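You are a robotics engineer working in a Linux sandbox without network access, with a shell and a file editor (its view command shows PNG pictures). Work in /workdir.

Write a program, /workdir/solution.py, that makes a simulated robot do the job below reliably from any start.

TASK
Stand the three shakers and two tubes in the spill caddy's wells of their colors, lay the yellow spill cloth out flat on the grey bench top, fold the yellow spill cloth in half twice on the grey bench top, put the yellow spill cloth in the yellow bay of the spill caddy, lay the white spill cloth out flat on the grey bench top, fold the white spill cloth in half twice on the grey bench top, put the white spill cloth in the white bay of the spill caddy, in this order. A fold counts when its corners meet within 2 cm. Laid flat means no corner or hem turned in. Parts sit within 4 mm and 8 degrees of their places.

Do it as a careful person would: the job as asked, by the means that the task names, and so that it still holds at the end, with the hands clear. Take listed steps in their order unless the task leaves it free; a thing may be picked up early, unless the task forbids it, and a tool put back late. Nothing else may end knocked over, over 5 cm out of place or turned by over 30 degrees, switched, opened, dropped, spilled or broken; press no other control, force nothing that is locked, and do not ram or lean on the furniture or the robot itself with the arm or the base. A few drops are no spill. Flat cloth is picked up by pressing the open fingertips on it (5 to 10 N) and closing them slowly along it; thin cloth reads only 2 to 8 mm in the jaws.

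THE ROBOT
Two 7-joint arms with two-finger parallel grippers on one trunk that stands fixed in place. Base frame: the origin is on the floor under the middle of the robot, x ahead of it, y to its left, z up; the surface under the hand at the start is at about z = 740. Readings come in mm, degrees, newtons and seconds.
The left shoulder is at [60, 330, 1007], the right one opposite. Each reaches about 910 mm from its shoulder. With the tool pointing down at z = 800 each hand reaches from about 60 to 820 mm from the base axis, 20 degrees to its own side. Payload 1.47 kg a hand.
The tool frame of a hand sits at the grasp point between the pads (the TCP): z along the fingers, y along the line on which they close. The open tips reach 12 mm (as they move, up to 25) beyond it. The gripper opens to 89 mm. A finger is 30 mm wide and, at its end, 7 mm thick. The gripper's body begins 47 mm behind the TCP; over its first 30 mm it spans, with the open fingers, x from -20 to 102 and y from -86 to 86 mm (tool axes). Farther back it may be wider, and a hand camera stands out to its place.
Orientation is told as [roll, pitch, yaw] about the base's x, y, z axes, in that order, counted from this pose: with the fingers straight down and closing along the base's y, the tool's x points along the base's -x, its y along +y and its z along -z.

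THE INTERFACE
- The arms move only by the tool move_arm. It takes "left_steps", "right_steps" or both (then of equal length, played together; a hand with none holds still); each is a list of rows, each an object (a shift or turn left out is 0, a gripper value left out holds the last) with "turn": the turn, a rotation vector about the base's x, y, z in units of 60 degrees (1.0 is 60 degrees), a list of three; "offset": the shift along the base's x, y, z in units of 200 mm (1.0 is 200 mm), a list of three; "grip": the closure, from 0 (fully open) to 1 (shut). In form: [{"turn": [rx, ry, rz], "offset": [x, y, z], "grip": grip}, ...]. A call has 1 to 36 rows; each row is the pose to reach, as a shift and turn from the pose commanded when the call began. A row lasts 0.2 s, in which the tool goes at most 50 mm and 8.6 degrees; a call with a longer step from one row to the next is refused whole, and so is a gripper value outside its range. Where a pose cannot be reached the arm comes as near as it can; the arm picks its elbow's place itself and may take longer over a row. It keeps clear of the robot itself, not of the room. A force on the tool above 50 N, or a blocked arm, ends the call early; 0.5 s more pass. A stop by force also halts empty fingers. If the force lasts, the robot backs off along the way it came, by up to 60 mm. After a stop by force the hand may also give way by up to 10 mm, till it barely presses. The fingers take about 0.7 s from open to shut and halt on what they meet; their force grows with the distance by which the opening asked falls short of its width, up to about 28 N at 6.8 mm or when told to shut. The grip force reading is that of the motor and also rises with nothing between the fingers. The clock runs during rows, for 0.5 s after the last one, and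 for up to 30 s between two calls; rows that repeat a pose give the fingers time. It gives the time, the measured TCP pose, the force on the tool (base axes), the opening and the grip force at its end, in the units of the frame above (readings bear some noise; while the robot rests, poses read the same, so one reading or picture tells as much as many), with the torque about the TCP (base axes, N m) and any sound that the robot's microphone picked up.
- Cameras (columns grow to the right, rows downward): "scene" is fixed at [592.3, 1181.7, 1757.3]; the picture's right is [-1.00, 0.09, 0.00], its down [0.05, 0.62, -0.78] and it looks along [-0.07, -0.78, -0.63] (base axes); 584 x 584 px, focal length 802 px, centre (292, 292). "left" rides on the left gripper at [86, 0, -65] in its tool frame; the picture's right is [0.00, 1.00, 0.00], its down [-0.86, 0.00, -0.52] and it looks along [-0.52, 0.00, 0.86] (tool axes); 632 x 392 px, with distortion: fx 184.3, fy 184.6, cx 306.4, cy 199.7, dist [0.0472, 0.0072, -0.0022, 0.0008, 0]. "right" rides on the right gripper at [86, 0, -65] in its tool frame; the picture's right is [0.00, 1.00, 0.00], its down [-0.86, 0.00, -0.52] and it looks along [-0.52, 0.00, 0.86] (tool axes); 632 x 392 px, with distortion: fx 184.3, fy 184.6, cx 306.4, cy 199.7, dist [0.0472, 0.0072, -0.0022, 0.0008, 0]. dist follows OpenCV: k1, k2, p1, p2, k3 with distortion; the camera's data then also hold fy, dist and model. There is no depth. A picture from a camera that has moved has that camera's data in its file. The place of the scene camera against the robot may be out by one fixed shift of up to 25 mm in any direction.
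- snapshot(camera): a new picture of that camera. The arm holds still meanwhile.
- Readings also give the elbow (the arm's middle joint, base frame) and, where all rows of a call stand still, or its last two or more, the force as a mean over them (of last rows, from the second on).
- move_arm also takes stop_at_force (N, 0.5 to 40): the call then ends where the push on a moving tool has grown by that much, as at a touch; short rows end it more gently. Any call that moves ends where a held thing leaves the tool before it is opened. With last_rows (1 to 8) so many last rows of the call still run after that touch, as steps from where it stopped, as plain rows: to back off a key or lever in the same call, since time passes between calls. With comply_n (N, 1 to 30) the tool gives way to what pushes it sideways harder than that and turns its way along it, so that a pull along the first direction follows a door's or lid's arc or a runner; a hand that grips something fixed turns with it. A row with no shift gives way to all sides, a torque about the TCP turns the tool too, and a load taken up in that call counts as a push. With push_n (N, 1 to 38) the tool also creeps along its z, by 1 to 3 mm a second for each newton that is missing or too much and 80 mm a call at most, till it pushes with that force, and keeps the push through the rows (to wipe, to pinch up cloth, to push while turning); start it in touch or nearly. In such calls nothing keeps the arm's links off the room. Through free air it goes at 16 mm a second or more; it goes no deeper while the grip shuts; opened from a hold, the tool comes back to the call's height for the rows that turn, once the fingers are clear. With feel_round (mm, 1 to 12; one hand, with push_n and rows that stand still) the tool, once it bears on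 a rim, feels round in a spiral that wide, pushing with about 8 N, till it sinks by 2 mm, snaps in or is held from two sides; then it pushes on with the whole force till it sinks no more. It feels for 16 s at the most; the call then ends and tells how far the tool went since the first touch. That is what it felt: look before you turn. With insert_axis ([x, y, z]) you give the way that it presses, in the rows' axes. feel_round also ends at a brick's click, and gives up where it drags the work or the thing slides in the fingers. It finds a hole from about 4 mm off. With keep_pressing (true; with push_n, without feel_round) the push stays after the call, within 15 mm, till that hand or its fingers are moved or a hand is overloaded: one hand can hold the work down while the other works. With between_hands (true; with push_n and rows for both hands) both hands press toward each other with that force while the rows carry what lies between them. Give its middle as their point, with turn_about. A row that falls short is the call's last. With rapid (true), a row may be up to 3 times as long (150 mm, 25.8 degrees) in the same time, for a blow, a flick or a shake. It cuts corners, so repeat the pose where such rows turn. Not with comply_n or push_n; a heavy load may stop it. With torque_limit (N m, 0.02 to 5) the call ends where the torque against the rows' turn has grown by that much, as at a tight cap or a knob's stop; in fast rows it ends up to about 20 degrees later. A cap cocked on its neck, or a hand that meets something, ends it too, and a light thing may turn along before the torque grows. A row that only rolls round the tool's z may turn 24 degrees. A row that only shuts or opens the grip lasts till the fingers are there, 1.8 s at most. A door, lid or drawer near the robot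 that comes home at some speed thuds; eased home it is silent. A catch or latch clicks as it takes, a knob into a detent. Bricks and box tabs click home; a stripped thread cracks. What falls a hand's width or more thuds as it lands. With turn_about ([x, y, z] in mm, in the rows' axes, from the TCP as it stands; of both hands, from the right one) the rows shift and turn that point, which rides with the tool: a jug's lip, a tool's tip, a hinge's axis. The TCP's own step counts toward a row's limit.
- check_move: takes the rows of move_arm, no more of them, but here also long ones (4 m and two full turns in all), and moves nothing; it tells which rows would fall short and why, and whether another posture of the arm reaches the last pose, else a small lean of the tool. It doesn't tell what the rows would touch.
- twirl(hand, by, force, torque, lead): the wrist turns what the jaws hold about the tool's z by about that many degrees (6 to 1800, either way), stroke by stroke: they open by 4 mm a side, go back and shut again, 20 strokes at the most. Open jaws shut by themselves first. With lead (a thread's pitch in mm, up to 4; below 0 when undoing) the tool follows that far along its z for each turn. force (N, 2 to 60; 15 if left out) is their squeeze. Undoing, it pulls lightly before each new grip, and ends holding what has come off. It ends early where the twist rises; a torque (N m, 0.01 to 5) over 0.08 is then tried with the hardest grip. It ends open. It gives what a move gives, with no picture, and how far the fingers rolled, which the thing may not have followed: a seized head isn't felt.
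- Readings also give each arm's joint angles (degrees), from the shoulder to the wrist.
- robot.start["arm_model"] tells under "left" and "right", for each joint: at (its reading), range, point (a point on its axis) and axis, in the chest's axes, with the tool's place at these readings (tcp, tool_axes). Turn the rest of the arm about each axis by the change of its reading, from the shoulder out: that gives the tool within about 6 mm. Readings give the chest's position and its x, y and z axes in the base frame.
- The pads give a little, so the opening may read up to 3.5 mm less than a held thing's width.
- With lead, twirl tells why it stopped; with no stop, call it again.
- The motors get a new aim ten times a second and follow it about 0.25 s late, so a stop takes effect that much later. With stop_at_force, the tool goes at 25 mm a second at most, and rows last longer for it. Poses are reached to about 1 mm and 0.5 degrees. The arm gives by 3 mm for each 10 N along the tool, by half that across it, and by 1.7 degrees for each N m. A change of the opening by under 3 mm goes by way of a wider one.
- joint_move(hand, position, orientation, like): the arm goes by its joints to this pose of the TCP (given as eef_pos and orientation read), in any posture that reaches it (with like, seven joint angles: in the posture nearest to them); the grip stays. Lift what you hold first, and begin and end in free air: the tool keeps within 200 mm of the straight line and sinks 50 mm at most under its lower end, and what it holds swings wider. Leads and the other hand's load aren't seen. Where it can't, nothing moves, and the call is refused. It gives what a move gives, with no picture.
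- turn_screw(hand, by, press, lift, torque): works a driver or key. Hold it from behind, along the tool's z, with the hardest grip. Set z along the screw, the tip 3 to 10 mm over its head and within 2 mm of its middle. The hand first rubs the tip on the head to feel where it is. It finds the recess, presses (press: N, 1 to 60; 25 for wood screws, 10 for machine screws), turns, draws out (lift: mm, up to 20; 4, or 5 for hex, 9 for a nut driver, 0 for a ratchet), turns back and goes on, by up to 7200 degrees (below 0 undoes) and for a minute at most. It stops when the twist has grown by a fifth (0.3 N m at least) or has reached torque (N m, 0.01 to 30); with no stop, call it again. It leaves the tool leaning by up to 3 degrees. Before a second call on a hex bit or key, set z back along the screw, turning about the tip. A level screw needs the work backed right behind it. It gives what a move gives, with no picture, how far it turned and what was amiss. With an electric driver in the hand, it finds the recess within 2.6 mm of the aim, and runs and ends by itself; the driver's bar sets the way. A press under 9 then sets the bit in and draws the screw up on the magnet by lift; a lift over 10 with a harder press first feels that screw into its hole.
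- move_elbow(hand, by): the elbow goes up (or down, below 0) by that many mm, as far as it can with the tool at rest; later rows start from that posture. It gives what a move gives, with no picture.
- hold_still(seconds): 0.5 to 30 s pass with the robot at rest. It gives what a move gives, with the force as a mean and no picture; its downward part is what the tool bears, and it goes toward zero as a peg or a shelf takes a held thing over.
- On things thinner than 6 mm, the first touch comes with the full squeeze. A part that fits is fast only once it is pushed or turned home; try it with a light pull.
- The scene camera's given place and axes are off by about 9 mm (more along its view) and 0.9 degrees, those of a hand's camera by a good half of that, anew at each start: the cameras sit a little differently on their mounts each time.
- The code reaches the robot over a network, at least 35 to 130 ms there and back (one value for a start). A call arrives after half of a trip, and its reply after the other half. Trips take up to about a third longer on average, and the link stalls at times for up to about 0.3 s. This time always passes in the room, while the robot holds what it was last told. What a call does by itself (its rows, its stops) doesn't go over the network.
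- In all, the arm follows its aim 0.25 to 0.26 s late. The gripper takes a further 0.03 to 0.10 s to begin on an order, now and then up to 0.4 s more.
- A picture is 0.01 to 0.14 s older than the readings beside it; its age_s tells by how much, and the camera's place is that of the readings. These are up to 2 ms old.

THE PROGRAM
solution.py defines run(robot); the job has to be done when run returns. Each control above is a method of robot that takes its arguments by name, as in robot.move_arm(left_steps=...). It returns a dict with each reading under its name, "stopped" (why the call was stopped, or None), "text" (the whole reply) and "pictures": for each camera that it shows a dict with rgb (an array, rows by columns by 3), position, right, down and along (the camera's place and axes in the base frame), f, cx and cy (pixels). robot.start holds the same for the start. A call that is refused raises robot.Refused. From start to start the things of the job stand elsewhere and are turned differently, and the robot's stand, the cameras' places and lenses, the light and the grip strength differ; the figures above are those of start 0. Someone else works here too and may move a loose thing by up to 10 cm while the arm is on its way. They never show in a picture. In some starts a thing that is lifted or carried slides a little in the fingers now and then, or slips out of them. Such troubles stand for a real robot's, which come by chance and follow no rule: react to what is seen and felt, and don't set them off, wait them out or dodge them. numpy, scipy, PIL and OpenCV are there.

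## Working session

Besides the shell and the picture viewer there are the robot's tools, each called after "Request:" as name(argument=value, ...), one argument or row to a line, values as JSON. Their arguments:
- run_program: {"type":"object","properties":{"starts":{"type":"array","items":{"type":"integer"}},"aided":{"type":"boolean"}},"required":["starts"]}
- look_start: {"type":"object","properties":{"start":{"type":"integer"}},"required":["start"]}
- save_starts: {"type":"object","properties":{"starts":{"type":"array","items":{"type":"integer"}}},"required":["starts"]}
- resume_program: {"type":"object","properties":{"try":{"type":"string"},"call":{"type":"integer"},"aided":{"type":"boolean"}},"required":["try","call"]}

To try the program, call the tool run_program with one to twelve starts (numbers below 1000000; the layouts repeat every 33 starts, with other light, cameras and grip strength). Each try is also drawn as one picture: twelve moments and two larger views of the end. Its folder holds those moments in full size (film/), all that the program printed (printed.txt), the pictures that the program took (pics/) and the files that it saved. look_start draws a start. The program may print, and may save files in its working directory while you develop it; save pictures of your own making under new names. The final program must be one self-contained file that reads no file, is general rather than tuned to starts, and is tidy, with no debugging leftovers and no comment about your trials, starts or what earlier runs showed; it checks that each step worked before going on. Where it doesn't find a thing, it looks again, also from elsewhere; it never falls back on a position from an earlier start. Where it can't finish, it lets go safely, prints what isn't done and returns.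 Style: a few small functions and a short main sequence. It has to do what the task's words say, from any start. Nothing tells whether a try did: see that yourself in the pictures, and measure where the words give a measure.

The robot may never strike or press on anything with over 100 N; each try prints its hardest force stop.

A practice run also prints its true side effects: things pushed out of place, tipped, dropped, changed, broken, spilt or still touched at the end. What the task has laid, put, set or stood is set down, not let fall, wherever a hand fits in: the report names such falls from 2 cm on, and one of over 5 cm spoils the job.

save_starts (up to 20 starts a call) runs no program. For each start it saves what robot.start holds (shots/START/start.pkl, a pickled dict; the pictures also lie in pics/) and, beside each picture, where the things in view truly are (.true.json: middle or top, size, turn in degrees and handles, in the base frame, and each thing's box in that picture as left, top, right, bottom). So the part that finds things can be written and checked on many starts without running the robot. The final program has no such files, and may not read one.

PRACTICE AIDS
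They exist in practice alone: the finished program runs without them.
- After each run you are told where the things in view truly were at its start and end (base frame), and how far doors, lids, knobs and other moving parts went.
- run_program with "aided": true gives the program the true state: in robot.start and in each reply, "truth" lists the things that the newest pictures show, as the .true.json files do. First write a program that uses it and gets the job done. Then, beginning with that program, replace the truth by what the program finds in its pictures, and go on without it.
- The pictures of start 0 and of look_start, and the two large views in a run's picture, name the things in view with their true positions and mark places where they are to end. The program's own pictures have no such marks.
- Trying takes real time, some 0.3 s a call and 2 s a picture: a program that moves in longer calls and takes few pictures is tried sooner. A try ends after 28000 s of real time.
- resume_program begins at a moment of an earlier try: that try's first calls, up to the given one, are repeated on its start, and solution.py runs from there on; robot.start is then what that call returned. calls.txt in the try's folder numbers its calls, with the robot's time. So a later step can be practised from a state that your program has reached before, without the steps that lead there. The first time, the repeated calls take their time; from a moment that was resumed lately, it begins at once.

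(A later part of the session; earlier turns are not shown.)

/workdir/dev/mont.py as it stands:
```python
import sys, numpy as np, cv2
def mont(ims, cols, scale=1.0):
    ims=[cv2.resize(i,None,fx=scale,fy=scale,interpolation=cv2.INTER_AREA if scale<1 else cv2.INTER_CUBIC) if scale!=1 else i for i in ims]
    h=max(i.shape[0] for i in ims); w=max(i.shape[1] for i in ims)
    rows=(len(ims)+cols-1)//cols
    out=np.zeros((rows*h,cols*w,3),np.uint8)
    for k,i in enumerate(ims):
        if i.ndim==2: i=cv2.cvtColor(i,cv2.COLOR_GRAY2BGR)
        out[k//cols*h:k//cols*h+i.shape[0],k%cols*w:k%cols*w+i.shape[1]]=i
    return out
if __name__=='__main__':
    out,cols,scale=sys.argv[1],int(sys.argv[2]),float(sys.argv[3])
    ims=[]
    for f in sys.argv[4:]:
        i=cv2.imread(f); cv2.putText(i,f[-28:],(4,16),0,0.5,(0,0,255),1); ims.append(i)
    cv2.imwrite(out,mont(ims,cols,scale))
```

Request:
run_program(
  starts=[0,1,4,9,10,17,19,22,26,27,28,29],
)

```text
start 0: the program ran to its end; ended at 232 s after 100 calls; force stops 0; side effects: none; picture: runs/011_start0/film.png
truly, at the start (base frame, mm): spill caddy middle [436.0, -390.0, 756.0], turned 107.0 degrees; orange acid neutralizer shaker middle [503.0, -135.0, 787.0], turned -74.0 degrees; blue base neutralizer shaker middle [532.0, -62.0, 787.0], turned 178.0 degrees; purple absorbent shaker middle [808.0, 47.0, 787.0], turned 160.0 degrees; black waste bag tube middle [732.0, 16.0, 780.0], turned -96.0 degrees; green test strip tube middle [744.0, 136.0, 780.0], turned 138.0 degrees; yellow spill cloth middle [726.0, 347.0, 759.0]; grey bench top top [599.0, -98.0, 740.0], turned -90.0 degrees; yellow bay of the spill caddy top [531.0, -392.0, 744.0], turned 107.0 degrees; white spill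 cloth middle [512.0, 419.0, 760.0]; white bay of the spill caddy top [358.0, -444.0, 744.0], turned 107.0 degrees
truly, at the end (base frame, mm): spill caddy middle [431.0, -385.0, 756.0], turned 107.0 degrees; orange acid neutralizer shaker middle [543.0, -255.0, 791.0], turned -105.0 degrees; blue base neutralizer shaker middle [467.0, -278.0, 791.0], turned 155.0 degrees; purple absorbent shaker middle [393.0, -301.0, 791.0], turned 108.0 degrees; black waste bag tube middle [326.0, -320.0, 784.0], turned 148.0 degrees; green test strip tube middle [264.0, -339.0, 784.0], turned -155.0 degrees; yellow spill cloth middle [726.0, 347.0, 759.0]; grey bench top top [599.0, -98.0, 740.0], turned -90.0 degrees; yellow bay of the spill caddy top [526.0, -388.0, 744.0], turned 107.0 degrees; white spill cloth middle [512.0, 419.0, 760.0]; white bay of the spill caddy top [353.0, -440.0, 744.0], turned 107.0 degrees; folded teal scrub top middle [429.0, 688.0, 769.0], turned -89.0 degrees

start 1: the program ran to its end; ended at 202 s after 90 calls; force stops 0; side effects: none; picture: runs/011_start1/film.png
truly, at the start (base frame, mm): spill caddy middle [486.0, -545.0, 756.0], turned 67.0 degrees; orange acid neutralizer shaker middle [589.0, -301.0, 787.0], turned -82.0 degrees; blue base neutralizer shaker middle [687.0, -77.0, 787.0], turned -118.0 degrees; purple absorbent shaker middle [494.0, -252.0, 787.0], turned 179.0 degrees; black waste bag tube middle [407.0, -109.0, 780.0], turned -158.0 degrees; green test strip tube middle [774.0, -21.0, 780.0], turned -148.0 degrees; yellow spill cloth middle [726.0, 147.0, 759.0]; grey bench top top [599.0, -298.0, 740.0], turned -90.0 degrees; yellow bay of the spill caddy top [558.0, -607.0, 744.0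], turned 67.0 degrees; white spill cloth middle [576.0, 238.0, 758.0]; white bay of the spill caddy top [392.0, -538.0, 744.0], turned 67.0 degrees
truly, at the end (base frame, mm): spill caddy middle [480.0, -537.0, 756.0], turned 66.0 degrees; orange acid neutralizer shaker middle [650.0, -512.0, 791.0], turned -101.0 degrees; blue base neutralizer shaker middle [577.0, -479.0, 791.0], turned -156.0 degrees; purple absorbent shaker middle [507.0, -448.0, 791.0], turned 152.0 degrees; black waste bag tube middle [443.0, -420.0, 784.0], turned 155.0 degrees; green test strip tube middle [384.0, -394.0, 784.0], turned 117.0 degrees; yellow spill cloth middle [726.0, 147.0, 759.0]; grey bench top top [599.0, -298.0, 740.0], turned -90.0 degrees; yellow bay of the spill caddy top [550.0, -601.0, 744.0], turned 66.0 degrees; white spill cloth middle [576.0, 238.0, 758.0]; white bay of the spill caddy top [386.0, -529.0, 744.0], turned 66.0 degrees; folded teal scrub top middle [429.0, 488.0, 769.0], turned -89.0 degrees; folded teal scrub top middle [436.0, 491.0, 749.0], turned -91.0 degrees

start 4: the program ran to its end; ended at 219 s after 131 calls; force stops 0; side effects: none; picture: runs/011_start4/film.png
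truly, at the start (base frame, mm): spill caddy middle [653.0, -389.0, 756.0], turned -117.0 degrees; orange acid neutralizer shaker middle [685.0, 158.0, 787.0], turned 5.0 degrees; blue base neutralizer shaker middle [450.0, -45.0, 787.0], turned 22.0 degrees; purple absorbent shaker middle [773.0, 19.0, 787.0], turned -150.0 degrees; black waste bag tube middle [602.0, 104.0, 780.0], turned 6.0 degrees; green test strip tube middle [621.0, -121.0, 780.0], turned -99.0 degrees; yellow spill cloth middle [776.0, 297.0, 759.0]; grey bench top top [649.0, -148.0, 740.0], turned -90.0 degrees; yellow bay of the spill caddy top [587.0, -321.0, 744.0], turned -117.0 degrees; white spill cloth middle [574.0, 363.0, 759.0]; white bay of the spill caddy top [747.0, -403.0, 744.0], turned -117.0 degrees; folded teal scrub top middle [479.0, 638.0, 769.0], turned -89.0 degrees; folded teal scrub top middle [486.0, 641.0, 749.0], turned -91.0 degrees
truly, at the end (base frame, mm): spill caddy middle [650.0, -388.0, 756.0], turned -119.0 degrees; orange acid neutralizer shaker middle [480.0, -400.0, 791.0], turned -42.0 degrees; blue base neutralizer shaker middle [438.0, -145.0, 761.0], turned 53.0 degrees; purple absorbent shaker middle [616.0, -474.0, 791.0], turned 170.0 degrees; black waste bag tube middle [678.0, -507.0, 784.0], turned -44.0 degrees; green test strip tube middle [735.0, -538.0, 784.0], turned -136.0 degrees; yellow spill cloth middle [776.0, 297.0, 759.0]; grey bench top top [649.0, -148.0, 740.0], turned -90.0 degrees; yellow bay of the spill caddy top [585.0, -318.0, 744.0], turned -119.0 degrees; white spill cloth middle [574.0, 363.0, 759.0]; white bay of the spill caddy top [743.0, -404.0, 744.0], turned -119.0 degrees

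start 9: the program ran to its end; ended at 395 s after 288 calls; force stops 0; side effects: none; picture: runs/011_start9/film.png
truly, at the start (base frame, mm): spill caddy middle [444.0, -239.0, 756.0], turned -20.0 degrees; orange acid neutralizer shaker middle [726.0, -111.0, 787.0], turned -172.0 degrees; blue base neutralizer shaker middle [814.0, -157.0, 787.0], turned 173.0 degrees; purple absorbent shaker middle [701.0, 121.0, 787.0], turned -4.0 degrees; black waste bag tube middle [581.0, 146.0, 780.0], turned -168.0 degrees; green test strip tube middle [670.0, 14.0, 780.0], turned 179.0 degrees; yellow spill cloth middle [726.0, 248.0, 759.0]; grey bench top top [599.0, -198.0, 740.0], turned -90.0 degrees; yellow bay of the spill caddy top [385.0, -312.0, 744.0], turned -20.0 degrees; white spill cloth middle [576.0, 338.0, 758.0]; white bay of the spill caddy top [448.0, -144.0, 744.0], turned -20.0 degrees
truly, at the end (base frame, mm): spill caddy middle [443.0, -240.0, 756.0], turned -21.0 degrees; orange acid neutralizer shaker middle [476.0, -407.0, 791.0], turned 161.0 degrees; blue base neutralizer shaker middle [814.0, -157.0, 787.0], turned 173.0 degrees; purple absorbent shaker middle [701.0, 121.0, 787.0], turned -4.0 degrees; black waste bag tube middle [581.0, 146.0, 780.0], turned -168.0 degrees; green test strip tube middle [670.0, 14.0, 780.0], turned 179.0 degrees; yellow spill cloth middle [726.0, 248.0, 759.0]; grey bench top top [599.0, -198.0, 740.0], turned -90.0 degrees; yellow bay of the spill caddy top [383.0, -313.0, 744.0], turned -21.0 degrees; white spill cloth middle [576.0, 338.0, 758.0]; white bay of the spill caddy top [448.0, -145.0, 744.0], turned -21.0 degrees; folded teal scrub top middle [428.0, 588.0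, 769.0], turned -89.0 degrees; folded teal scrub top middle [435.0, 591.0, 749.0], turned -91.0 degrees

start 10: the program ran to its end; ended at 470 s after 241 calls; force stops 0; side effects: none; picture: runs/011_start10/film.png
truly, at the start (base frame, mm): spill caddy middle [609.0, -367.0, 756.0], turned -80.0 degrees; orange acid neutralizer shaker middle [620.0, 140.0, 787.0], turned 42.0 degrees; blue base neutralizer shaker middle [602.0, -58.0, 787.0], turned -74.0 degrees; purple absorbent shaker middle [814.0, 29.0, 787.0], turned -114.0 degrees; black waste bag tube middle [533.0, -77.0, 780.0], turned -163.0 degrees; green test strip tube middle [465.0, -130.0, 780.0], turned -110.0 degrees; yellow spill cloth middle [725.0, 247.0, 759.0]; grey bench top top [599.0, -198.0, 740.0], turned -90.0 degrees; yellow bay of the spill caddy top [515.0, -353.0, 744.0], turned -80.0 degrees; white spill cloth middle [576.0, 338.0, 758.0]; white bay of the spill caddy top [693.0, -321.0, 744.0], turned -80.0 degrees
truly, at the end (base frame, mm): spill caddy middle [609.0, -367.0, 756.0], turned -80.0 degrees; orange acid neutralizer shaker middle [484.0, -483.0, 791.0], turned -13.0 degrees; blue base neutralizer shaker middle [560.0, -468.0, 791.0], turned -115.0 degrees; purple absorbent shaker middle [638.0, -455.0, 791.0], turned -141.0 degrees; black waste bag tube middle [590.0, -106.0, 756.0], turned 103.0 degrees; green test strip tube middle [448.0, -69.0, 752.0], turned -49.0 degrees; yellow spill cloth middle [725.0, 247.0, 759.0]; grey bench top top [599.0, -198.0, 740.0], turned -90.0 degrees; yellow bay of the spill caddy top [515.0, -353.0, 744.0], turned -80.0 degrees; white spill cloth middle [576.0, 338.0, 758.0]; white bay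 of the spill caddy top [692.0, -321.0, 744.0], turned -80.0 degrees; folded teal scrub top middle [428.0, 588.0, 769.0], turned -89.0 degrees

start 17: the program ran to its end; ended at 188 s after 94 calls; force stops 0; side effects: none; picture: runs/011_start17/film.png
truly, at the start (base frame, mm): spill caddy middle [612.0, -366.0, 756.0], turned -179.0 degrees; orange acid neutralizer shaker middle [904.0, -89.0, 787.0], turned 132.0 degrees; blue base neutralizer shaker middle [554.0, 129.0, 787.0], turned -155.0 degrees; purple absorbent shaker middle [596.0, -97.0, 787.0], turned -40.0 degrees; black waste bag tube middle [573.0, 34.0, 780.0], turned 17.0 degrees; green test strip tube middle [698.0, -18.0, 780.0], turned -147.0 degrees; yellow spill cloth middle [775.0, 297.0, 759.0]; grey bench top top [649.0, -148.0, 740.0], turned -90.0 degrees; yellow bay of the spill caddy top [641.0, -276.0, 744.0], turned -179.0 degrees; white spill cloth middle [626.0, 388.0, 758.0]; white bay of the spill caddy top [643.0, -456.0, 744.0], turned -179.0 degrees; folded teal scrub top middle [478.0, 638.0, 769.0], turned -89.0 degrees; folded teal scrub top middle [485.0, 641.0, 749.0], turned -91.0 degrees
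truly, at the end (base frame, mm): spill caddy middle [612.0, -369.0, 756.0], turned -180.0 degrees; orange acid neutralizer shaker middle [519.0, -226.0, 791.0], turned 176.0 degrees; blue base neutralizer shaker middle [518.0, -303.0, 791.0], turned -135.0 degrees; purple absorbent shaker middle [519.0, -382.0, 791.0], turned -70.0 degrees; black waste bag tube middle [520.0, -451.0, 784.0], turned 1.0 degrees; green test strip tube middle [520.0, -515.0, 784.0], turned 137.0 degrees; yellow spill cloth middle [775.0, 297.0, 759.0]; grey bench top top [649.0, -148.0, 740.0], turned -90.0 degrees; yellow bay of the spill caddy top [641.0, -278.0, 744.0], turned -180.0 degrees; white spill cloth middle [626.0, 388.0, 758.0]; white bay of the spill caddy top [642.0, -458.0, 744.0], turned -180.0 degrees; folded teal scrub top middle [478.0, 638.0, 769.0], turned -89.0 degrees; folded teal scrub top middle [485.0, 641.0, 749.0], turned -91.0 degrees

start 19: the program ran to its end; ended at 218 s after 100 calls; force stops 0; side effects: none; picture: runs/011_start19/film.png
truly, at the start (base frame, mm): spill caddy middle [591.0, -349.0, 756.0], turned 160.0 degrees; orange acid neutralizer shaker middle [628.0, 329.0, 787.0], turned 107.0 degrees; blue base neutralizer shaker middle [465.0, -33.0, 787.0], turned -139.0 degrees; purple absorbent shaker middle [809.0, 6.0, 787.0], turned 94.0 degrees; black waste bag tube middle [708.0, -66.0, 780.0], turned 49.0 degrees; green test strip tube middle [621.0, 179.0, 780.0], turned 78.0 degrees; yellow spill cloth middle [775.0, 397.0, 759.0]; grey bench top top [649.0, -48.0, 740.0], turned -90.0 degrees; yellow bay of the spill caddy top [650.0, -275.0, 744.0], turned 160.0 degrees; white spill cloth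 middle [576.0, 478.0, 758.0]; white bay of the spill caddy top [588.0, -444.0, 744.0], turned 160.0 degrees
truly, at the end (base frame, mm): spill caddy middle [592.0, -346.0, 756.0], turned 160.0 degrees; orange acid neutralizer shaker middle [556.0, -180.0, 791.0], turned 80.0 degrees; blue base neutralizer shaker middle [528.0, -252.0, 791.0], turned -163.0 degrees; purple absorbent shaker middle [502.0, -326.0, 791.0], turned 145.0 degrees; black waste bag tube middle [477.0, -392.0, 784.0], turned 19.0 degrees; green test strip tube middle [455.0, -451.0, 784.0], turned 79.0 degrees; yellow spill cloth middle [775.0, 397.0, 759.0]; grey bench top top [649.0, -48.0, 740.0], turned -90.0 degrees; yellow bay of the spill caddy top [651.0, -272.0, 744.0], turned 160.0 degrees; white spill cloth middle [576.0, 478.0, 758.0]; white bay of the spill caddy top [589.0, -441.0, 744.0], turned 160.0 degrees; folded teal scrub top middle [478.0, 738.0, 769.0], turned -89.0 degrees

start 22: the program ran to its end; ended at 230 s after 100 calls; force stops 0; side effects: none; picture: runs/011_start22/film.png
truly, at the start (base frame, mm): spill caddy middle [471.0, -298.0, 756.0], turned 115.0 degrees; orange acid neutralizer shaker middle [764.0, 166.0, 787.0], turned -16.0 degrees; blue base neutralizer shaker middle [534.0, -33.0, 787.0], turned 85.0 degrees; purple absorbent shaker middle [599.0, 54.0, 787.0], turned 46.0 degrees; black waste bag tube middle [513.0, 88.0, 780.0], turned 124.0 degrees; green test strip tube middle [527.0, 187.0, 780.0], turned 151.0 degrees; yellow spill cloth middle [726.0, 447.0, 759.0]; grey bench top top [599.0, 2.0, 740.0], turned -90.0 degrees; yellow bay of the spill caddy top [565.0, -287.0, 744.0], turned 115.0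 degrees; white spill cloth middle [576.0, 538.0, 758.0]; white bay of the spill caddy top [402.0, -363.0, 744.0], turned 115.0 degrees
truly, at the end (base frame, mm): spill caddy middle [472.0, -289.0, 756.0], turned 114.0 degrees; orange acid neutralizer shaker middle [566.0, -147.0, 791.0], turned -61.0 degrees; blue base neutralizer shaker middle [495.0, -179.0, 791.0], turned 70.0 degrees; purple absorbent shaker middle [423.0, -211.0, 791.0], turned 27.0 degrees; black waste bag tube middle [361.0, -238.0, 784.0], turned 21.0 degrees; green test strip tube middle [302.0, -263.0, 784.0], turned -18.0 degrees; yellow spill cloth middle [726.0, 447.0, 759.0]; grey bench top top [599.0, 2.0, 740.0], turned -90.0 degrees; yellow bay of the spill caddy top [567.0, -281.0, 744.0], turned 114.0 degrees; white spill cloth middle [576.0, 538.0, 758.0]; white bay of the spill caddy top [402.0, -353.0, 744.0], turned 114.0 degrees

start 26: the program ran to its end; ended at 555 s after 259 calls; force stops 0; side effects: none; picture: runs/011_start26/film.png
truly, at the start (base frame, mm): spill caddy middle [616.0, -309.0, 756.0], turned 70.0 degrees; orange acid neutralizer shaker middle [434.0, -10.0, 787.0], turned 60.0 degrees; blue base neutralizer shaker middle [634.0, 67.0, 787.0], turned -103.0 degrees; purple absorbent shaker middle [607.0, 258.0, 787.0], turned 178.0 degrees; black waste bag tube middle [727.0, 152.0, 780.0], turned 31.0 degrees; green test strip tube middle [705.0, 86.0, 780.0], turned 55.0 degrees; yellow spill cloth middle [776.0, 397.0, 759.0]; grey bench top top [649.0, -48.0, 740.0], turned -90.0 degrees; yellow bay of the spill caddy top [690.0, -369.0, 744.0], turned 70.0 degrees; white spill cloth middle [559.0, 485.0,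 759.0]; white bay of the spill caddy top [521.0, -306.0, 744.0], turned 70.0 degrees
truly, at the end (base frame, mm): spill caddy middle [615.0, -309.0, 756.0], turned 70.0 degrees; orange acid neutralizer shaker middle [467.0, -26.0, 787.0], turned 51.0 degrees; blue base neutralizer shaker middle [708.0, -246.0, 791.0], turned -130.0 degrees; purple absorbent shaker middle [607.0, 258.0, 787.0], turned 178.0 degrees; black waste bag tube middle [727.0, 152.0, 780.0], turned 31.0 degrees; green test strip tube middle [705.0, 86.0, 780.0], turned 55.0 degrees; yellow spill cloth middle [776.0, 397.0, 759.0]; grey bench top top [649.0, -48.0, 740.0], turned -90.0 degrees; yellow bay of the spill caddy top [689.0, -369.0, 744.0], turned 70.0 degrees; white spill cloth middle [559.0, 485.0, 759.0]; white bay of the spill caddy top [520.0, -306.0, 744.0], turned 70.0 degrees; folded teal scrub top middle [479.0, 738.0, 769.0], turned -89.0 degrees

start 27: the program ran to its end; ended at 356 s after 224 calls; force stops 0; side effects: none; picture: runs/011_start27/film.png
truly, at the start (base frame, mm): spill caddy middle [587.0, -410.0, 756.0], turned 29.0 degrees; orange acid neutralizer shaker middle [446.0, -141.0, 787.0], turned 25.0 degrees; blue base neutralizer shaker middle [714.0, -81.0, 787.0], turned 47.0 degrees; purple absorbent shaker middle [679.0, 40.0, 787.0], turned -139.0 degrees; black waste bag tube middle [577.0, -118.0, 780.0], turned 58.0 degrees; green test strip tube middle [674.0, 185.0, 780.0], turned 174.0 degrees; yellow spill cloth middle [728.0, 248.0, 761.0]; grey bench top top [599.0, -198.0, 740.0], turned -90.0 degrees; yellow bay of the spill caddy top [604.0, -504.0, 744.0], turned 29.0 degrees; white spill cloth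 middle [576.0, 338.0, 758.0]; white bay of the spill caddy top [517.0, -346.0, 744.0], turned 29.0 degrees
truly, at the end (base frame, mm): spill caddy middle [583.0, -409.0, 756.0], turned 28.0 degrees; orange acid neutralizer shaker middle [730.0, -494.0, 791.0], turned -50.0 degrees; blue base neutralizer shaker middle [695.0, -424.0, 791.0], turned 17.0 degrees; purple absorbent shaker middle [658.0, -356.0, 791.0], turned 156.0 degrees; black waste bag tube middle [627.0, -293.0, 784.0], turned -22.0 degrees; green test strip tube middle [597.0, -237.0, 784.0], turned 143.0 degrees; yellow spill cloth middle [727.0, 248.0, 759.0]; grey bench top top [599.0, -198.0, 740.0], turned -90.0 degrees; yellow bay of the spill caddy top [598.0, -503.0, 744.0], turned 28.0 degrees; white spill cloth middle [576.0, 338.0, 758.0]; white bay of the spill caddy top [514.0, -343.0, 744.0], turned 28.0 degrees; folded teal scrub top middle [428.0, 588.0, 769.0], turned -89.0 degrees

start 28: the program ran to its end; ended at 208 s after 90 calls; force stops 0; side effects: none; picture: runs/011_start28/film.png
truly, at the start (base frame, mm): spill caddy middle [628.0, -210.0, 756.0], turned 97.0 degrees; orange acid neutralizer shaker middle [481.0, 122.0, 787.0], turned 15.0 degrees; blue base neutralizer shaker middle [580.0, 99.0, 787.0], turned -103.0 degrees; purple absorbent shaker middle [742.0, 66.0, 787.0], turned -162.0 degrees; black waste bag tube middle [592.0, 248.0, 780.0], turned 46.0 degrees; green test strip tube middle [679.0, 136.0, 780.0], turned -180.0 degrees; yellow spill cloth middle [726.0, 347.0, 759.0]; grey bench top top [599.0, -98.0, 740.0], turned -90.0 degrees; yellow bay of the spill caddy top [721.0, -228.0, 744.0], turned 97.0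 degrees; white spill cloth middle [576.0, 438.0, 758.0]; white bay of the spill caddy top [543.0, -251.0, 744.0], turned 97.0 degrees
truly, at the end (base frame, mm): spill caddy middle [625.0, -198.0, 756.0], turned 95.0 degrees; orange acid neutralizer shaker middle [761.0, -95.0, 791.0], turned -15.0 degrees; blue base neutralizer shaker middle [683.0, -101.0, 791.0], turned -110.0 degrees; purple absorbent shaker middle [606.0, -107.0, 791.0], turned -169.0 degrees; black waste bag tube middle [536.0, -113.0, 784.0], turned 21.0 degrees; green test strip tube middle [472.0, -120.0, 784.0], turned -160.0 degrees; yellow spill cloth middle [726.0, 347.0, 759.0]; grey bench top top [599.0, -98.0, 740.0], turned -90.0 degrees; yellow bay of the spill caddy top [717.0, -220.0, 744.0], turned 95.0 degrees; white spill cloth middle [576.0, 438.0, 758.0]; white bay of the spill caddy top [538.0, -236.0, 744.0], turned 95.0 degrees; folded teal scrub top middle [429.0, 688.0, 769.0], turned -89.0 degrees; folded teal scrub top middle [436.0, 691.0, 749.0], turned -91.0 degrees

start 29: the program ran to its end; ended at 153 s after 82 calls; force stops 0; side effects: none; picture: runs/011_start29/film.png
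truly, at the start (base frame, mm): spill caddy middle [405.0, -348.0, 756.0], turned 9.0 degrees; orange acid neutralizer shaker middle [628.0, 8.0, 787.0], turned -58.0 degrees; blue base neutralizer shaker middle [608.0, -88.0, 787.0], turned -43.0 degrees; purple absorbent shaker middle [749.0, -105.0, 787.0], turned 142.0 degrees; black waste bag tube middle [396.0, -66.0, 780.0], turned -146.0 degrees; green test strip tube middle [512.0, -64.0, 780.0], turned -110.0 degrees; yellow spill cloth middle [726.0, 347.0, 759.0]; grey bench top top [599.0, -98.0, 740.0], turned -90.0 degrees; yellow bay of the spill caddy top [389.0, -442.0, 744.0], turned 9.0 degrees; white spill cloth middle [576.0, 438.0, 758.0]; white bay of the spill caddy top [361.0, -264.0, 744.0], turned 9.0 degrees
truly, at the end (base frame, mm): spill caddy middle [405.0, -348.0, 756.0], turned 9.0 degrees; orange acid neutralizer shaker middle [519.0, -475.0, 791.0], turned -151.0 degrees; blue base neutralizer shaker middle [505.0, -399.0, 791.0], turned -90.0 degrees; purple absorbent shaker middle [493.0, -321.0, 791.0], turned 65.0 degrees; black waste bag tube middle [482.0, -253.0, 784.0], turned -174.0 degrees; green test strip tube middle [473.0, -190.0, 784.0], turned -166.0 degrees; yellow spill cloth middle [726.0, 347.0, 759.0]; grey bench top top [599.0, -98.0, 740.0], turned -90.0 degrees; yellow bay of the spill caddy top [390.0, -441.0, 744.0], turned 9.0 degrees; white spill cloth middle [576.0, 438.0, 758.0]; white bay of the spill caddy top [361.0, -264.0, 744.0], turned 9.0 degrees; folded teal scrub top middle [429.0, 688.0, 769.0], turned -89.0 degrees; folded teal scrub top middle [436.0, 691.0, 749.0], turned -91.0 degrees
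```

```bash
cd /workdir/runs; cat > ../dev/lg.sh <<'E'
#!/bin/sh
# lg.sh run from to : compact log
sed -n "${2:-1},${3:-9999}p" /workdir/runs/$1/log.txt | sed -E 's/ J\[[^]]*\]//g; s/ E\[[^]]*\]//g; s/ rt=[0-9]+//; s/array//g; s/^ +//; s/, /,/g' | cut -c1-${4:-200}
E
chmod +x ../dev/lg.sh; ../dev/lg.sh 011_start28 22 75; tail -n 2 011_start*/log.txt | cut -c1-150 | grep -v '^$' | grep -v '#'
```

```text
#20 t=33.7   R2 [582.1,99.2,877.5] [0.0,0.2,-155.5] F[-0.1,-0.8,0.0] w68.1 g0.1
#21 t=36.5  {'stop_at_force': 5} R5 [581.6,100.9,820.5] [0.0,0.2,-155.5] F[0.8,0.0,0.6] w68.1 g0.0
#22 t=38.5   R2 [581.9,101.0,821.2] [0.0,-0.1,-155.6] F[-0.3,0.8,2.2] w41.8 g27.5
#23 t=40.2   R6 [581.0,97.9,948.7] [-0.1,-0.2,-155.6] F[-0.6,-0.1,-2.0] w41.8 g26.9
#24 t=42.6   R9 [680.7,-108.1,953.9] [0.0,0.2,-160.5] F[0.0,0.2,-1.3] w41.8 g27.3
#25 snap right
#26 t=43.7   R2 [682.0,-110.2,937.5] [0.0,0.1,-160.5] F[-0.3,-0.3,-2.1] w41.8 g27.5
#27 t=49.1  {'stop_at_force': 4} R10 [682.2,-109.8,825.3] [-0.1,0.2,-160.5] F[0.6,2.3,-0.3] w41.8 g27.7
TEXT stopped in row 10 (right hand): the force on the tool changed by as much as was asked; the commanded pose now lies on the row's line,as far along as the tool got
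#28 t=50.3   R1 [681.8,-111.1,825.0] [0.3,-0.1,-160.5] F[-0.2,-0.9,-0.4] w68.1 g0.0
#29 t=51.8   R5 [681.8,-110.0,949.2] [-0.1,-0.2,-160.5] F[-0.3,-0.1,0.0] w68.1 g0.0
#30 snap right
transfer {'green': ([677.,136.]),'black': ([590.1,249. ]),'purple': ([739.9, 64.4]),'blue': None,'orange': ([481.2,120.2])} {'blue'} ('orange',True,('right',([481.2,120.2,820. , 46.9, 10.2, 11. ]),([ 
#31 t=55.2   R12 [478.6,122.2,884.8] [0.2,15.0,-133.0] F[-0.1,0.7,-0.1] w68.1 g0.1
#32 snap right
#33 t=56.2   R2 [482.6,122.4,877.4] [0.2,14.9,-133.0] F[-1.0,-0.1,-1.5] w68.1 g0.1
#34 t=59.0  {'stop_at_force': 5} R5 [484.2,121.8,821.3] [-0.5,15.2,-133.2] F[-0.4,0.5,-1.2] w68.1 g0.0
#35 t=60.9   R2 [484.8,122.6,821.9] [-0.5,15.2,-133.2] F[0.0,0.2,0.3] w41.7 g28.0
#36 t=62.6   R6 [482.0,120.7,951.0] [0.1,14.6,-133.4] F[0.0,-0.4,-1.4] w41.7 g27.8
#37 t=66.2   R15 [756.4,-97.9,949.1] [0.2,15.3,-161.7] F[0.0,-0.3,-0.3] w41.7 g27.7
#38 snap right
#39 t=67.3   R2 [758.3,-99.6,940.5] [-0.1,14.9,-161.8] F[0.0,0.5,-1.6] w41.7 g27.6
#40 t=71.9  {'stop_at_force': 4} R11 [760.1,-101.1,850.5] [-0.1,14.9,-161.8] F[-0.1,0.8,-1.0] w41.7 g28.0
TEXT stopped in row 10 (right hand): the force on the tool changed by as much as was asked; the commanded pose now lies on the row's line,as far along as the tool got
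#41 t=90.7  {'push_n': 6,'feel_round': 5,'insert_axis': [0,0,-1]} R2 [762.3,-94.4,825.8] [-0.1,14.8,-161.7] F[-4.1,-0.6,4.0] w42.0 g27.8
TEXT the right tool went since the first touch: [1.7,6.7,0.1]
#42 t=91.7  {'stop_at_force': 4} R1 [763.2,-95.1,826.0] [-0.2,15.0,-161.7] F[-1.1,0.6,1.9] w42.0 g27.7
TEXT stopped in row 1 (right hand): the force on the tool changed by as much as was asked; the commanded pose now lies on the row's line,as far along as the tool got
#43 t=92.8   R1 [763.2,-95.1,825.9] [-0.1,15.0,-161.7] F[0.0,0.6,0.5] w68.3 g0.1
#44 t=94.5   R5 [762.5,-95.8,949.6] [-0.1,15.0,-161.7] F[0.8,-0.5,0.6] w68.3 g0.0
#45 snap right
transfer {'green': ([677.,136.]),'black': ([590.1,249. ]),'purple': ([739.9, 64.4]),'blue': None,'orange': None} {'blue','orange'} ('black',True,('right',([590.1,249. ,805. , 47.5, 18.9, 20.7]),([ 536
#46 t=98.2   R14 [592.4,250.6,884.3] [0.2,28.0,-132.3] F[1.0,-0.4,0.2] w58.1 g0.0
#47 snap right
#48 t=99.2   R2 [592.3,248.5,878.2] [0.2,28.0,-132.3] F[0.1,0.5,0.6] w58.1 g0.1
#49 t=102.7  {'stop_at_force': 5} R7 [592.0,249.0,805.8] [-0.3,27.8,-132.6] F[-0.2,0.2,0.7] w58.1 g0.1
#50 t=104.0   R2 [592.1,249.2,806.3] [-0.3,27.9,-132.6] F[0.7,0.0,0.2] w31.8 g28.1
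#51 t=105.8   R6 [589.9,248.2,948.0] [-0.2,28.1,-132.5] F[0.2,-0.3,-0.4] w31.8 g28.0
#52 t=109.3   R15 [534.0,-123.5,952.7] [0.2,28.2,-156.8] F[-0.4,-0.1,0.4] w31.8 g28.5
#53 snap right
#54 t=110.4   R2 [538.0,-125.4,940.4] [-0.1,27.9,-156.9] F[0.6,-0.3,-0.9] w31.8 g28.0
#55 t=115.6  {'stop_at_force': 4} R12 [537.6,-125.0,833.5] [-0.2,27.7,-157.0] F[-1.5,0.0,0.1] w31.8 g27.5
TEXT stopped in row 11 (right hand): the force on the tool changed by as much as was asked; the commanded pose now lies on the row's line,as far along as the tool got
#56 t=134.3  {'push_n': 6,'feel_round': 5,'insert_axis': [0,0,-1]} R2 [534.9,-119.0,810.2] [0.1,27.8,-156.7] F[-5.9,-2.3,7.2] w31.8 g28.0
TEXT the right tool went since the first touch: [-2.4,5.9,0.0]
#57 t=135.3  {'stop_at_force': 4} R1 [536.4,-119.3,810.1] [0.3,28.1,-156.6] F[-0.8,0.1,1.7] w31.8 g28.0
TEXT stopped in row 1 (right hand): the force on the tool changed by as much as was asked; the commanded pose now lies on the row's line,as far along as the tool got
#58 t=136.4   R1 [536.5,-118.0,809.8] [0.3,28.1,-156.6] F[0.9,-0.2,0.8] w58.3 g0.0
#59 t=138.2   R6 [534.2,-118.1,949.2] [0.3,28.1,-156.6] F[-0.2,-0.1,-0.1] w58.6 g0.1
#60 snap right
transfer {'green': ([677.,136.]),'black': None,'purple': ([739.9, 64.4]),'blue': None,'orange': None} {'blue','orange','black'} ('green',True,('right',([677. ,136. ,805. ,  7.1, 27.8,  3.4]),([ 472.1,
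#61 t=141.2   R11 [677.9,135.2,883.4] [-0.2,27.9,-173.0] F[-0.1,0.1,0.9] w50.4 g0.0
#62 snap right
#63 t=142.2   R2 [679.7,136.4,878.7] [-0.2,27.9,-173.0] F[0.3,-0.4,0.5] w50.4 g0.0
==> 011_start0/log.txt <==
DONE
==> 011_start1/log.txt <==
DONE
==> 011_start10/log.txt <==
sol.Trouble: not in their wells: green, black
==> 011_start17/log.txt <==
DONE
==> 011_start19/log.txt <==
DONE
==> 011_start22/log.txt <==
DONE
==> 011_start26/log.txt <==
sol.Trouble: not in their wells: green, black, purple, orange
==> 011_start27/log.txt <==
sol.Trouble: not in their wells: black
==> 011_start28/log.txt <==
DONE
==> 011_start29/log.txt <==
DONE
==> 011_start4/log.txt <==
sol.Trouble: not in their wells: blue
==> 011_start9/log.txt <==
sol.Trouble: not in their wells: green, black, purple, blue, orange
```

```bash
cd /workdir/runs; ../dev/lg.sh 011_start9 15 36 230; echo; ../dev/lg.sh 011_start26 15 42 230;
```

```text
#15 snap right
#16 t=25.9   R16 [512.6,-316.5,955.9] [0.1,14.1,-69.7] F[0.6,0.0,0.4] w88.7 g0.1
#17 snap right
bench [ 194. -778.] [990. 410.] caddy [ 444.5 -238.8  339.6] mount [ 1.5 -0.1 -5.   0.2  0.1 -0.5]
transfer {'green': ([668. , 13.3]),'black': ([580.2,145.9]),'purple': ([698.6,119.9]),'blue': ([ 812.7,-156.7]),'orange': ([ 724.1,-112.1])} set() ('orange',True,('right',([ 724.1,-112.1, 820. ,  18.2,  14.3,   4.7]),([ 480.8,-405
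#18 t=33.8   R17 [722.7,-111.8,886.0] [0.1,15.2,-162.0] F[-0.5,0.6,0.3] w67.9 g0.0
#19 snap right
#20 t=35.0   R2 [727.7,-111.2,878.4] [-0.2,14.9,-162.0] F[0.9,0.1,0.2] w67.9 g0.1
#21 t=37.9  {'stop_at_force': 5} R5 [726.6,-110.7,819.2] [0.0,15.1,-161.9] F[0.2,0.1,0.4] w67.9 g0.1
#22 t=39.5   R2 [727.2,-111.3,820.2] [0.0,15.1,-161.9] F[0.1,0.4,0.0] w41.5 g25.5
#23 t=41.3   R6 [727.7,-110.1,948.3] [0.0,15.0,-161.9] F[-0.5,1.1,-1.4] w41.5 g25.1
#24 t=44.9   R15 [481.7,-404.9,950.5] [0.1,14.9,170.2] F[1.0,0.4,-2.0] w41.5 g25.0
#25 snap right
#26 t=46.2   R2 [480.8,-405.8,939.4] [0.1,14.9,169.6] F[0.0,0.5,-1.6] w41.5 g24.7
#27 t=51.7  {'stop_at_force': 4} R10 [480.5,-405.9,829.4] [-0.1,15.3,170.1] F[1.4,0.3,0.1] w41.5 g24.8
TEXT stopped in row 10 (right hand): the force on the tool changed by as much as was asked; the commanded pose now lies on the row's line,as far along as the tool got
#28 t=52.7   R1 [480.4,-405.9,829.4] [0.0,15.3,170.1] F[-0.4,0.4,0.0] w68.2 g0.0
#29 t=54.3   R5 [478.8,-407.8,950.4] [-0.2,15.1,170.1] F[0.1,0.1,0.6] w68.2 g0.0
#30 snap right
#31 t=56.4   L6 [431.3,378.4,1070.1] [0.0,14.2,179.9] F[0.0,1.5,0.0] w89.1 g0.0 R6 [482.4,-329.0,1079.6] [0.1,17.9,179.8] F[-0.2,0.3,0.4] w88.9 g0.1
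#32 snap left
#33 snap right

#15 snap right
#16 t=25.4   R16 [656.2,-317.8,958.0] [-0.1,13.9,-72.6] F[0.3,0.0,-0.2] w88.8 g0.2
#17 snap right
bench [ 250. -638.] [1046.  550.] caddy [ 617.  -309.4   69.6] mount [ 5.1 -1.3  7.6 -0.1  0.3 -0. ]
transfer {'green': ([704.1, 85.7]),'black': ([725.9,150.3]),'purple': ([605.5,255.6]),'blue': ([633.2, 66.3]),'orange': ([433.2,-10.1])} set() ('orange',True,('right',([433.2,-10.1,820. , 40.6, 11.4,  9.8]),([ 783.5,-273.1, 824. ,
#18 t=32.6   R14 [435.3,-11.7,883.2] [0.0,15.1,-139.5] F[-0.6,-0.6,0.5] w67.9 g0.0
#19 snap right
#20 t=33.7   R2 [436.5,-10.9,877.8] [0.0,15.1,-139.5] F[-0.7,-1.5,-0.2] w67.9 g0.1
#21 t=36.6  {'stop_at_force': 5} R5 [436.4,-9.4,821.0] [-0.1,15.1,-139.4] F[-0.8,0.4,0.1] w67.9 g0.0
#22 t=38.5   R2 [436.5,-9.1,821.2] [0.2,14.7,-138.9] F[-0.5,-0.1,0.0] w42.0 g27.5
#23 t=40.4   R6 [435.7,-11.1,950.0] [-0.1,15.1,-139.4] F[-0.6,-0.6,-1.9] w42.0 g27.5
#24 t=44.0   R15 [785.7,-274.6,950.1] [-0.2,14.9,-175.8] F[-0.2,0.1,-1.7] w42.0 g28.2
#25 snap right
#26 t=48.5   R14 [469.5,79.6,948.2] [0.1,15.2,-135.3] F[-0.6,-0.2,-1.4] w42.0 g27.6
#27 t=54.6  {'stop_at_force': 4} R12 [468.1,70.0,821.1] [0.3,14.8,-135.3] F[-0.7,0.3,0.1] w42.0 g27.9
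TEXT stopped in row 12 (right hand): the force on the tool changed by as much as was asked; the commanded pose now lies on the row's line,as far along as the tool got
#28 t=55.8   R1 [468.1,69.9,821.1] [0.3,14.7,-135.3] F[0.0,-0.7,0.1] w68.3 g0.1
#29 t=57.6   R6 [468.1,70.3,947.5] [-0.1,14.7,-135.5] F[0.2,-0.3,0.4] w68.3 g0.1
transfer {'green': ([704.1, 85.7]),'black': ([725.9,150.3]),'purple': ([605.5,255.6]),'blue': ([633.2, 66.3]),'orange': ([470., 74.])} set() ('orange',True,('right',([470. , 74. ,820. , 44.6, 10.7, 10.5]),([ 783.5,-273.1, 824. ,  
#30 t=59.4   R5 [470.1,71.7,886.2] [0.0,14.8,-135.4] F[0.6,0.1,-0.2] w68.3 g0.1
#31 snap right
#32 t=60.6   R2 [467.9,70.8,880.0] [0.0,14.9,-135.4] F[0.3,-0.2,-0.8] w68.3 g0.1
#33 t=63.5  {'stop_at_force': 5} R6 [468.9,67.6,820.4] [0.0,15.2,-135.4] F[-1.2,0.8,0.3] w68.3 g0.1
#34 t=65.5   R2 [468.7,67.7,820.4] [0.1,15.2,-135.4] F[-0.8,-0.4,0.6] w41.7 g27.1
#35 t=67.2   R6 [468.4,68.3,951.0] [0.1,15.1,-135.4] F[-0.1,0.8,-1.3] w41.7 g28.2
#36 t=70.8   R15 [784.1,-273.4,950.1] [-0.2,15.3,-175.7] F[0.9,0.0,-1.0] w41.7 g27.9
#37 snap right
#38 t=75.3   R14 [468.2,74.6,951.6] [-0.1,14.8,-135.3] F[0.0,-0.8,-1.9] w41.7 g27.3
```

```bash
cd /workdir/runs; for s in 4 10 27; do echo == $s; ../dev/lg.sh 011_start$s 1 9999 400 | grep -E "^transfer|TEXT|feel_round" | grep -v "force on the tool changed" | sed -E "s/^transfer \{.*\} (\{[^}]*\}|set\(\)) (\('[a-z]+',[A-Za-z]+|None).*/T \1 \2/" | cut -c1-220 | head -24; done
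```

```text
== 4
T set() ('blue',True
TEXT stopped in row 9 (right hand): the held thing left the tool; the commanded pose is now the measured one
T set() ('green',True
T {'green'} ('black',True
#68 t=130.1  {'push_n': 6,'feel_round': 5,'insert_axis': [0,0,-1]} R2 [678.4,-506.4,813.2] [0.5,15.2,163.7] F[-0.6,-3.7,6.8] w31.5 g27.3
TEXT the right tool went since the first touch: [-4.8,2.7,0.0]
T {'green','black'} ('orange',True
#93 t=169.7  {'push_n': 6,'feel_round': 5,'insert_axis': [0,0,-1]} R2 [477.9,-399.2,823.9] [-0.1,27.2,170.7] F[-1.2,1.4,0.9] w42.0 g27.1
TEXT the right tool went since the first touch: [-1.3,1.2,-24.9]
TEXT stopped in row 2 (right hand): it sank and bears again,or is held from two sides; the commanded pose is now the measured one
T {'green','black','orange'} ('purple',True
#118 t=208.0  {'push_n': 6,'feel_round': 5,'insert_axis': [0,0,-1]} R2 [616.6,-474.5,824.3] [0.0,28.1,165.6] F[-0.6,-0.2,0.6] w42.0 g27.9
TEXT the right tool went since the first touch: [1.5,0.0,-24.2]
TEXT stopped in row 2 (right hand): it sank and bears again,or is held from two sides; the commanded pose is now the measured one
T {'purple','green','black','orange'} None
== 10
T set() ('black',True
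TEXT heard: thud
TEXT stopped in row 10 (right hand): the held thing left the tool; the commanded pose is now the measured one
T set() ('blue',True
T {'blue'} ('green',True
T {'blue'} ('orange',True
#70 t=135.1  {'push_n': 6,'feel_round': 5,'insert_axis': [0,0,-1]} R2 [485.0,-483.4,821.9] [-0.6,15.1,160.4] F[-0.1,-0.1,0.4] w41.8 g26.6
TEXT the right tool went since the first touch: [-1.4,-0.2,-24.8]
TEXT stopped in row 2 (right hand): it sank and bears again,or is held from two sides; the commanded pose is now the measured one
T {'orange','blue'} ('green',True
T {'orange','blue'} ('green',True
T {'orange','blue'} ('green',True
T {'orange','blue'} ('green',True
T {'orange','blue'} ('green',True
T {'orange','blue'} ('green',True
T {'orange','blue'} ('green',True
T {'orange','blue'} ('green',True
T {'orange','blue'} ('green',True
T {'orange','blue'} ('green',True
TEXT heard: thud
T {'orange','blue'} ('green',True
T {'orange','blue'} ('purple',True
T {'orange','blue'} ('purple',True
#228 t=458.4  {'push_n': 6,'feel_round': 5,'insert_axis': [0,0,-1]} R2 [638.5,-454.7,823.5] [0.0,40.0,168.0] F[-0.1,0.2,0.1] w41.7 g28.1
== 27
T set() ('black',True
T set() ('black',True
#41 t=75.5  {'push_n': 6,'feel_round': 5,'insert_axis': [0,0,-1]} R2 [626.9,-293.7,808.2] [0.3,-0.3,-176.4] F[0.0,0.5,0.8] w31.5 g22.1
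TEXT the right tool went since the first touch: [-2.8,-0.2,-26.5]
TEXT stopped in row 2 (right hand): it sank and bears again,or is held from two sides; the commanded pose is now the measured one
T set() ('orange',True
T set() ('blue',True
T {'blue'} ('purple',True
T {'blue','purple'} ('orange',True
#104 t=210.0  {'push_n': 6,'feel_round': 5,'insert_axis': [0,0,-1]} R2 [731.1,-494.3,825.8] [0.1,15.6,137.0] F[2.0,-5.4,4.5] w41.6 g22.1
TEXT the right tool went since the first touch: [-5.8,-2.4,-0.4]
T {'blue','orange','purple'} ('green',True
#119 t=240.7  {'push_n': 6,'feel_round': 5,'insert_axis': [0,0,-1]} R2 [599.0,-236.2,807.7] [0.2,27.7,-170.3] F[-0.3,1.0,0.6] w23.5 g21.7
TEXT the right tool went since the first touch: [0.2,0.0,-24.0]
TEXT stopped in row 2 (right hand): it sank and bears again,or is held from two sides; the commanded pose is now the measured one
T {'blue','orange','purple','green'} ('black',False
T {'blue','orange','purple','green'} None
T {'blue','orange','purple','green'} None
T {'blue','orange','purple','green'} ('black',False
T {'blue','orange','purple','green'} None
T {'blue','orange','purple','green'} None
T {'blue','orange','purple','green'} ('black',False
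T {'blue','orange','purple','green'} None
T {'blue','orange','purple','green'} None
```

```bash
cd /workdir/runs; ls 011_start9/pics | head -40 | grep png | tr '\n' ' '; ../dev/lg.sh 011_start4 18 30 200;  ../dev/lg.sh 011_start10 18 30 200; ../dev/lg.sh 011_start27 18 34 200 | grep -v transfer; cat 011_start4/calls.txt | sed -n 20,27p
```

```text
000_left.png 000_right.png 000_scene.png 004_left.png 005_right.png 007_left.png 008_right.png 011_left.png 012_right.png 016_right.png 018_right.png 021_right.png 024_right.png 032_right.png 038_right.png 040_left.png 041_right.png 044_left.png 045_right.png 047_left.png bench [ 258. -750.] [1054.  450.] caddy [ 652.9 -389.4  242.9] mount [-3.   4.8  8.2 -0.5 -0.  -0.4]
transfer {'green': ([ 620.4,-122.1]),'black': ([603.5,101.8]),'purple': ([775.1, 17.1]),'blue': ([451.2,-47. ]),'orange': ([689.3,154.3])} set() ('blue',True,('right',([451.2,-47. ,820. , 35.9,  0. , 
#18 t=32.8   R16 [450.6,-45.3,886.1] [-0.1,0.1,-144.1] F[1.0,-0.6,-0.9] w67.9 g0.2
#19 snap right
#20 t=33.8   R2 [450.3,-46.0,877.2] [-0.1,0.1,-144.1] F[0.0,0.2,-1.2] w67.9 g0.0
#21 t=36.7  {'stop_at_force': 5} R5 [452.0,-46.6,821.5] [0.2,-0.3,-144.1] F[-0.3,0.1,0.1] w67.9 g0.0
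#22 t=38.5   R2 [451.9,-46.4,821.6] [0.2,-0.3,-144.1] F[0.1,-0.1,0.5] w41.5 g28.0
#23 t=40.3   R6 [449.4,-44.1,950.2] [0.2,-0.1,-144.0] F[0.1,-0.7,-1.9] w41.5 g27.7
#24 t=42.6   R15 [506.4,-266.4,947.5] [-0.4,-0.1,-171.2] F[0.4,-0.8,-0.7] w0.2 g14.7
TEXT stopped in row 9 (right hand): the held thing left the tool; the commanded pose is now the measured one
#25 t=44.3   L6 [429.2,380.6,1069.3] [0.0,14.0,179.8] F[-0.1,-0.9,-0.4] w88.6 g0.0 R6 [478.6,-325.6,1080.9] [0.3,18.1,-179.3] F[-0.8,0.3,0.7] w88.7 g0.1
#26 snap left
#27 snap right
bench [ 198. -786.] [998. 406.] caddy [ 609.4 -367.1  280.1] mount [ 0.   0.5  3.6 -0.6  0.2  0.5]
transfer {'green': ([ 466.3,-129.9]),'black': ([533.9,-78.2]),'purple': ([813.9, 26.1]),'blue': ([601.2,-59.5]),'orange': ([621.8,138.2])} set() ('black',True,('right',([533.9,-78.2,805. ,178. , -0. ,
#18 t=33.4   R16 [530.4,-76.6,886.0] [0.4,0.1,-1.9] F[-0.2,0.4,0.1] w58.3 g0.0
#19 snap right
#20 t=34.5   R2 [532.7,-77.3,877.2] [-0.3,-0.1,-1.9] F[-0.2,-0.6,0.8] w58.3 g0.1
#21 t=38.0  {'stop_at_force': 5} R7 [532.3,-77.7,806.9] [-0.3,-0.2,-1.9] F[0.0,-0.1,-0.1] w58.3 g0.1
#22 t=39.5   R2 [532.9,-77.5,806.8] [0.1,0.2,-2.1] F[-0.3,0.3,1.6] w31.8 g27.7
#23 t=41.4   R6 [532.2,-79.3,951.0] [0.0,-0.1,-2.1] F[-0.7,0.0,-0.4] w31.8 g27.9
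#24 t=44.0   R28 [574.1,-166.9,948.0] [-0.1,-0.1,-47.8] F[0.0,-1.2,0.0] w0.1 g22.3
TEXT heard: thud
TEXT stopped in row 10 (right hand): the held thing left the tool; the commanded pose is now the measured one
#25 t=48.5   L20 [430.2,379.1,1069.4] [0.0,14.1,-180.0] F[-0.7,0.2,0.3] w89.0 g0.1 R20 [478.6,-328.1,1080.7] [0.3,18.0,-179.6] F[0.4,0.3,-0.1] w88.8 g0.0
#26 snap left
bench [ 210. -782.] [990. 410.] caddy [ 587.3 -410.3   28.8] mount [-3.6  2.7 -6.8 -0.1 -0.2 -0.3]
#18 t=33.6   R13 [579.3,-119.4,885.9] [-0.2,0.1,-97.4] F[-0.4,-0.9,-0.6] w58.0 g0.1
#19 snap right
#20 t=35.0   R3 [579.1,-118.1,951.0] [-0.1,0.1,-97.4] F[0.0,0.0,0.5] w58.0 g0.0
#21 t=39.2   L14 [429.5,381.0,1068.9] [0.2,13.9,-179.9] F[-0.2,0.0,-0.9] w88.9 g0.0 R14 [479.7,-330.5,1081.1] [-0.1,18.3,179.9] F[-0.2,-0.5,1.1] w89.1 g0.1
#22 snap left
#23 snap right
#24 t=41.7   L8 [618.1,228.4,1068.5] [-0.2,40.1,179.8] F[1.1,-0.2,0.0] w88.9 g0.0 R8 [621.1,-151.8,1069.9] [-0.2,39.7,179.9] F[-0.5,0.1,-0.1] w89.1 g0.1
#25 snap left
#26 snap right
#27 t=44.1   L8 [397.9,258.9,1069.1] [0.2,14.0,179.9] F[0.3,-0.4,0.2] w88.9 g0.0 R8 [429.4,-27.6,1069.4] [0.0,14.0,179.8] F[0.2,0.3,-0.1] w89.1 g0.1
#28 snap left
#29 snap right
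#30 t=49.1   L4 [344.7,400.9,1031.1] [-0.3,-0.1,-179.9] F[0.4,-0.6,0.4] w88.9 g0.1
#31 t=52.9   R16 [575.6,-116.4,885.9] [-0.1,0.1,-97.6] F[-0.3,-0.4,0.3] w58.1 g0.2
20 33.8 s move_arm
21 36.7 s move_arm
22 38.5 s move_arm
23 40.3 s move_arm
24 42.6 s move_arm
25 44.3 s move_arm
26 44.4 s snapshot
27 44.4 s snapshot
```

```bash
cd /workdir/runs; nth(){ ls $1/pics/*_right.png | sed -n "$(( $2 + 1 ))p"; }; python3 ../dev/mont.py ../dev/view/a.png 2 1 $(nth 011_start9 8) $(nth 011_start9 9) $(nth 011_start26 8) $(nth 011_start27 7) $(ls 011_start4/pics/*_right.png | tail -1) $(ls 011_start10/pics/*_right.png | tail -1)
```

```text
(no output)
```

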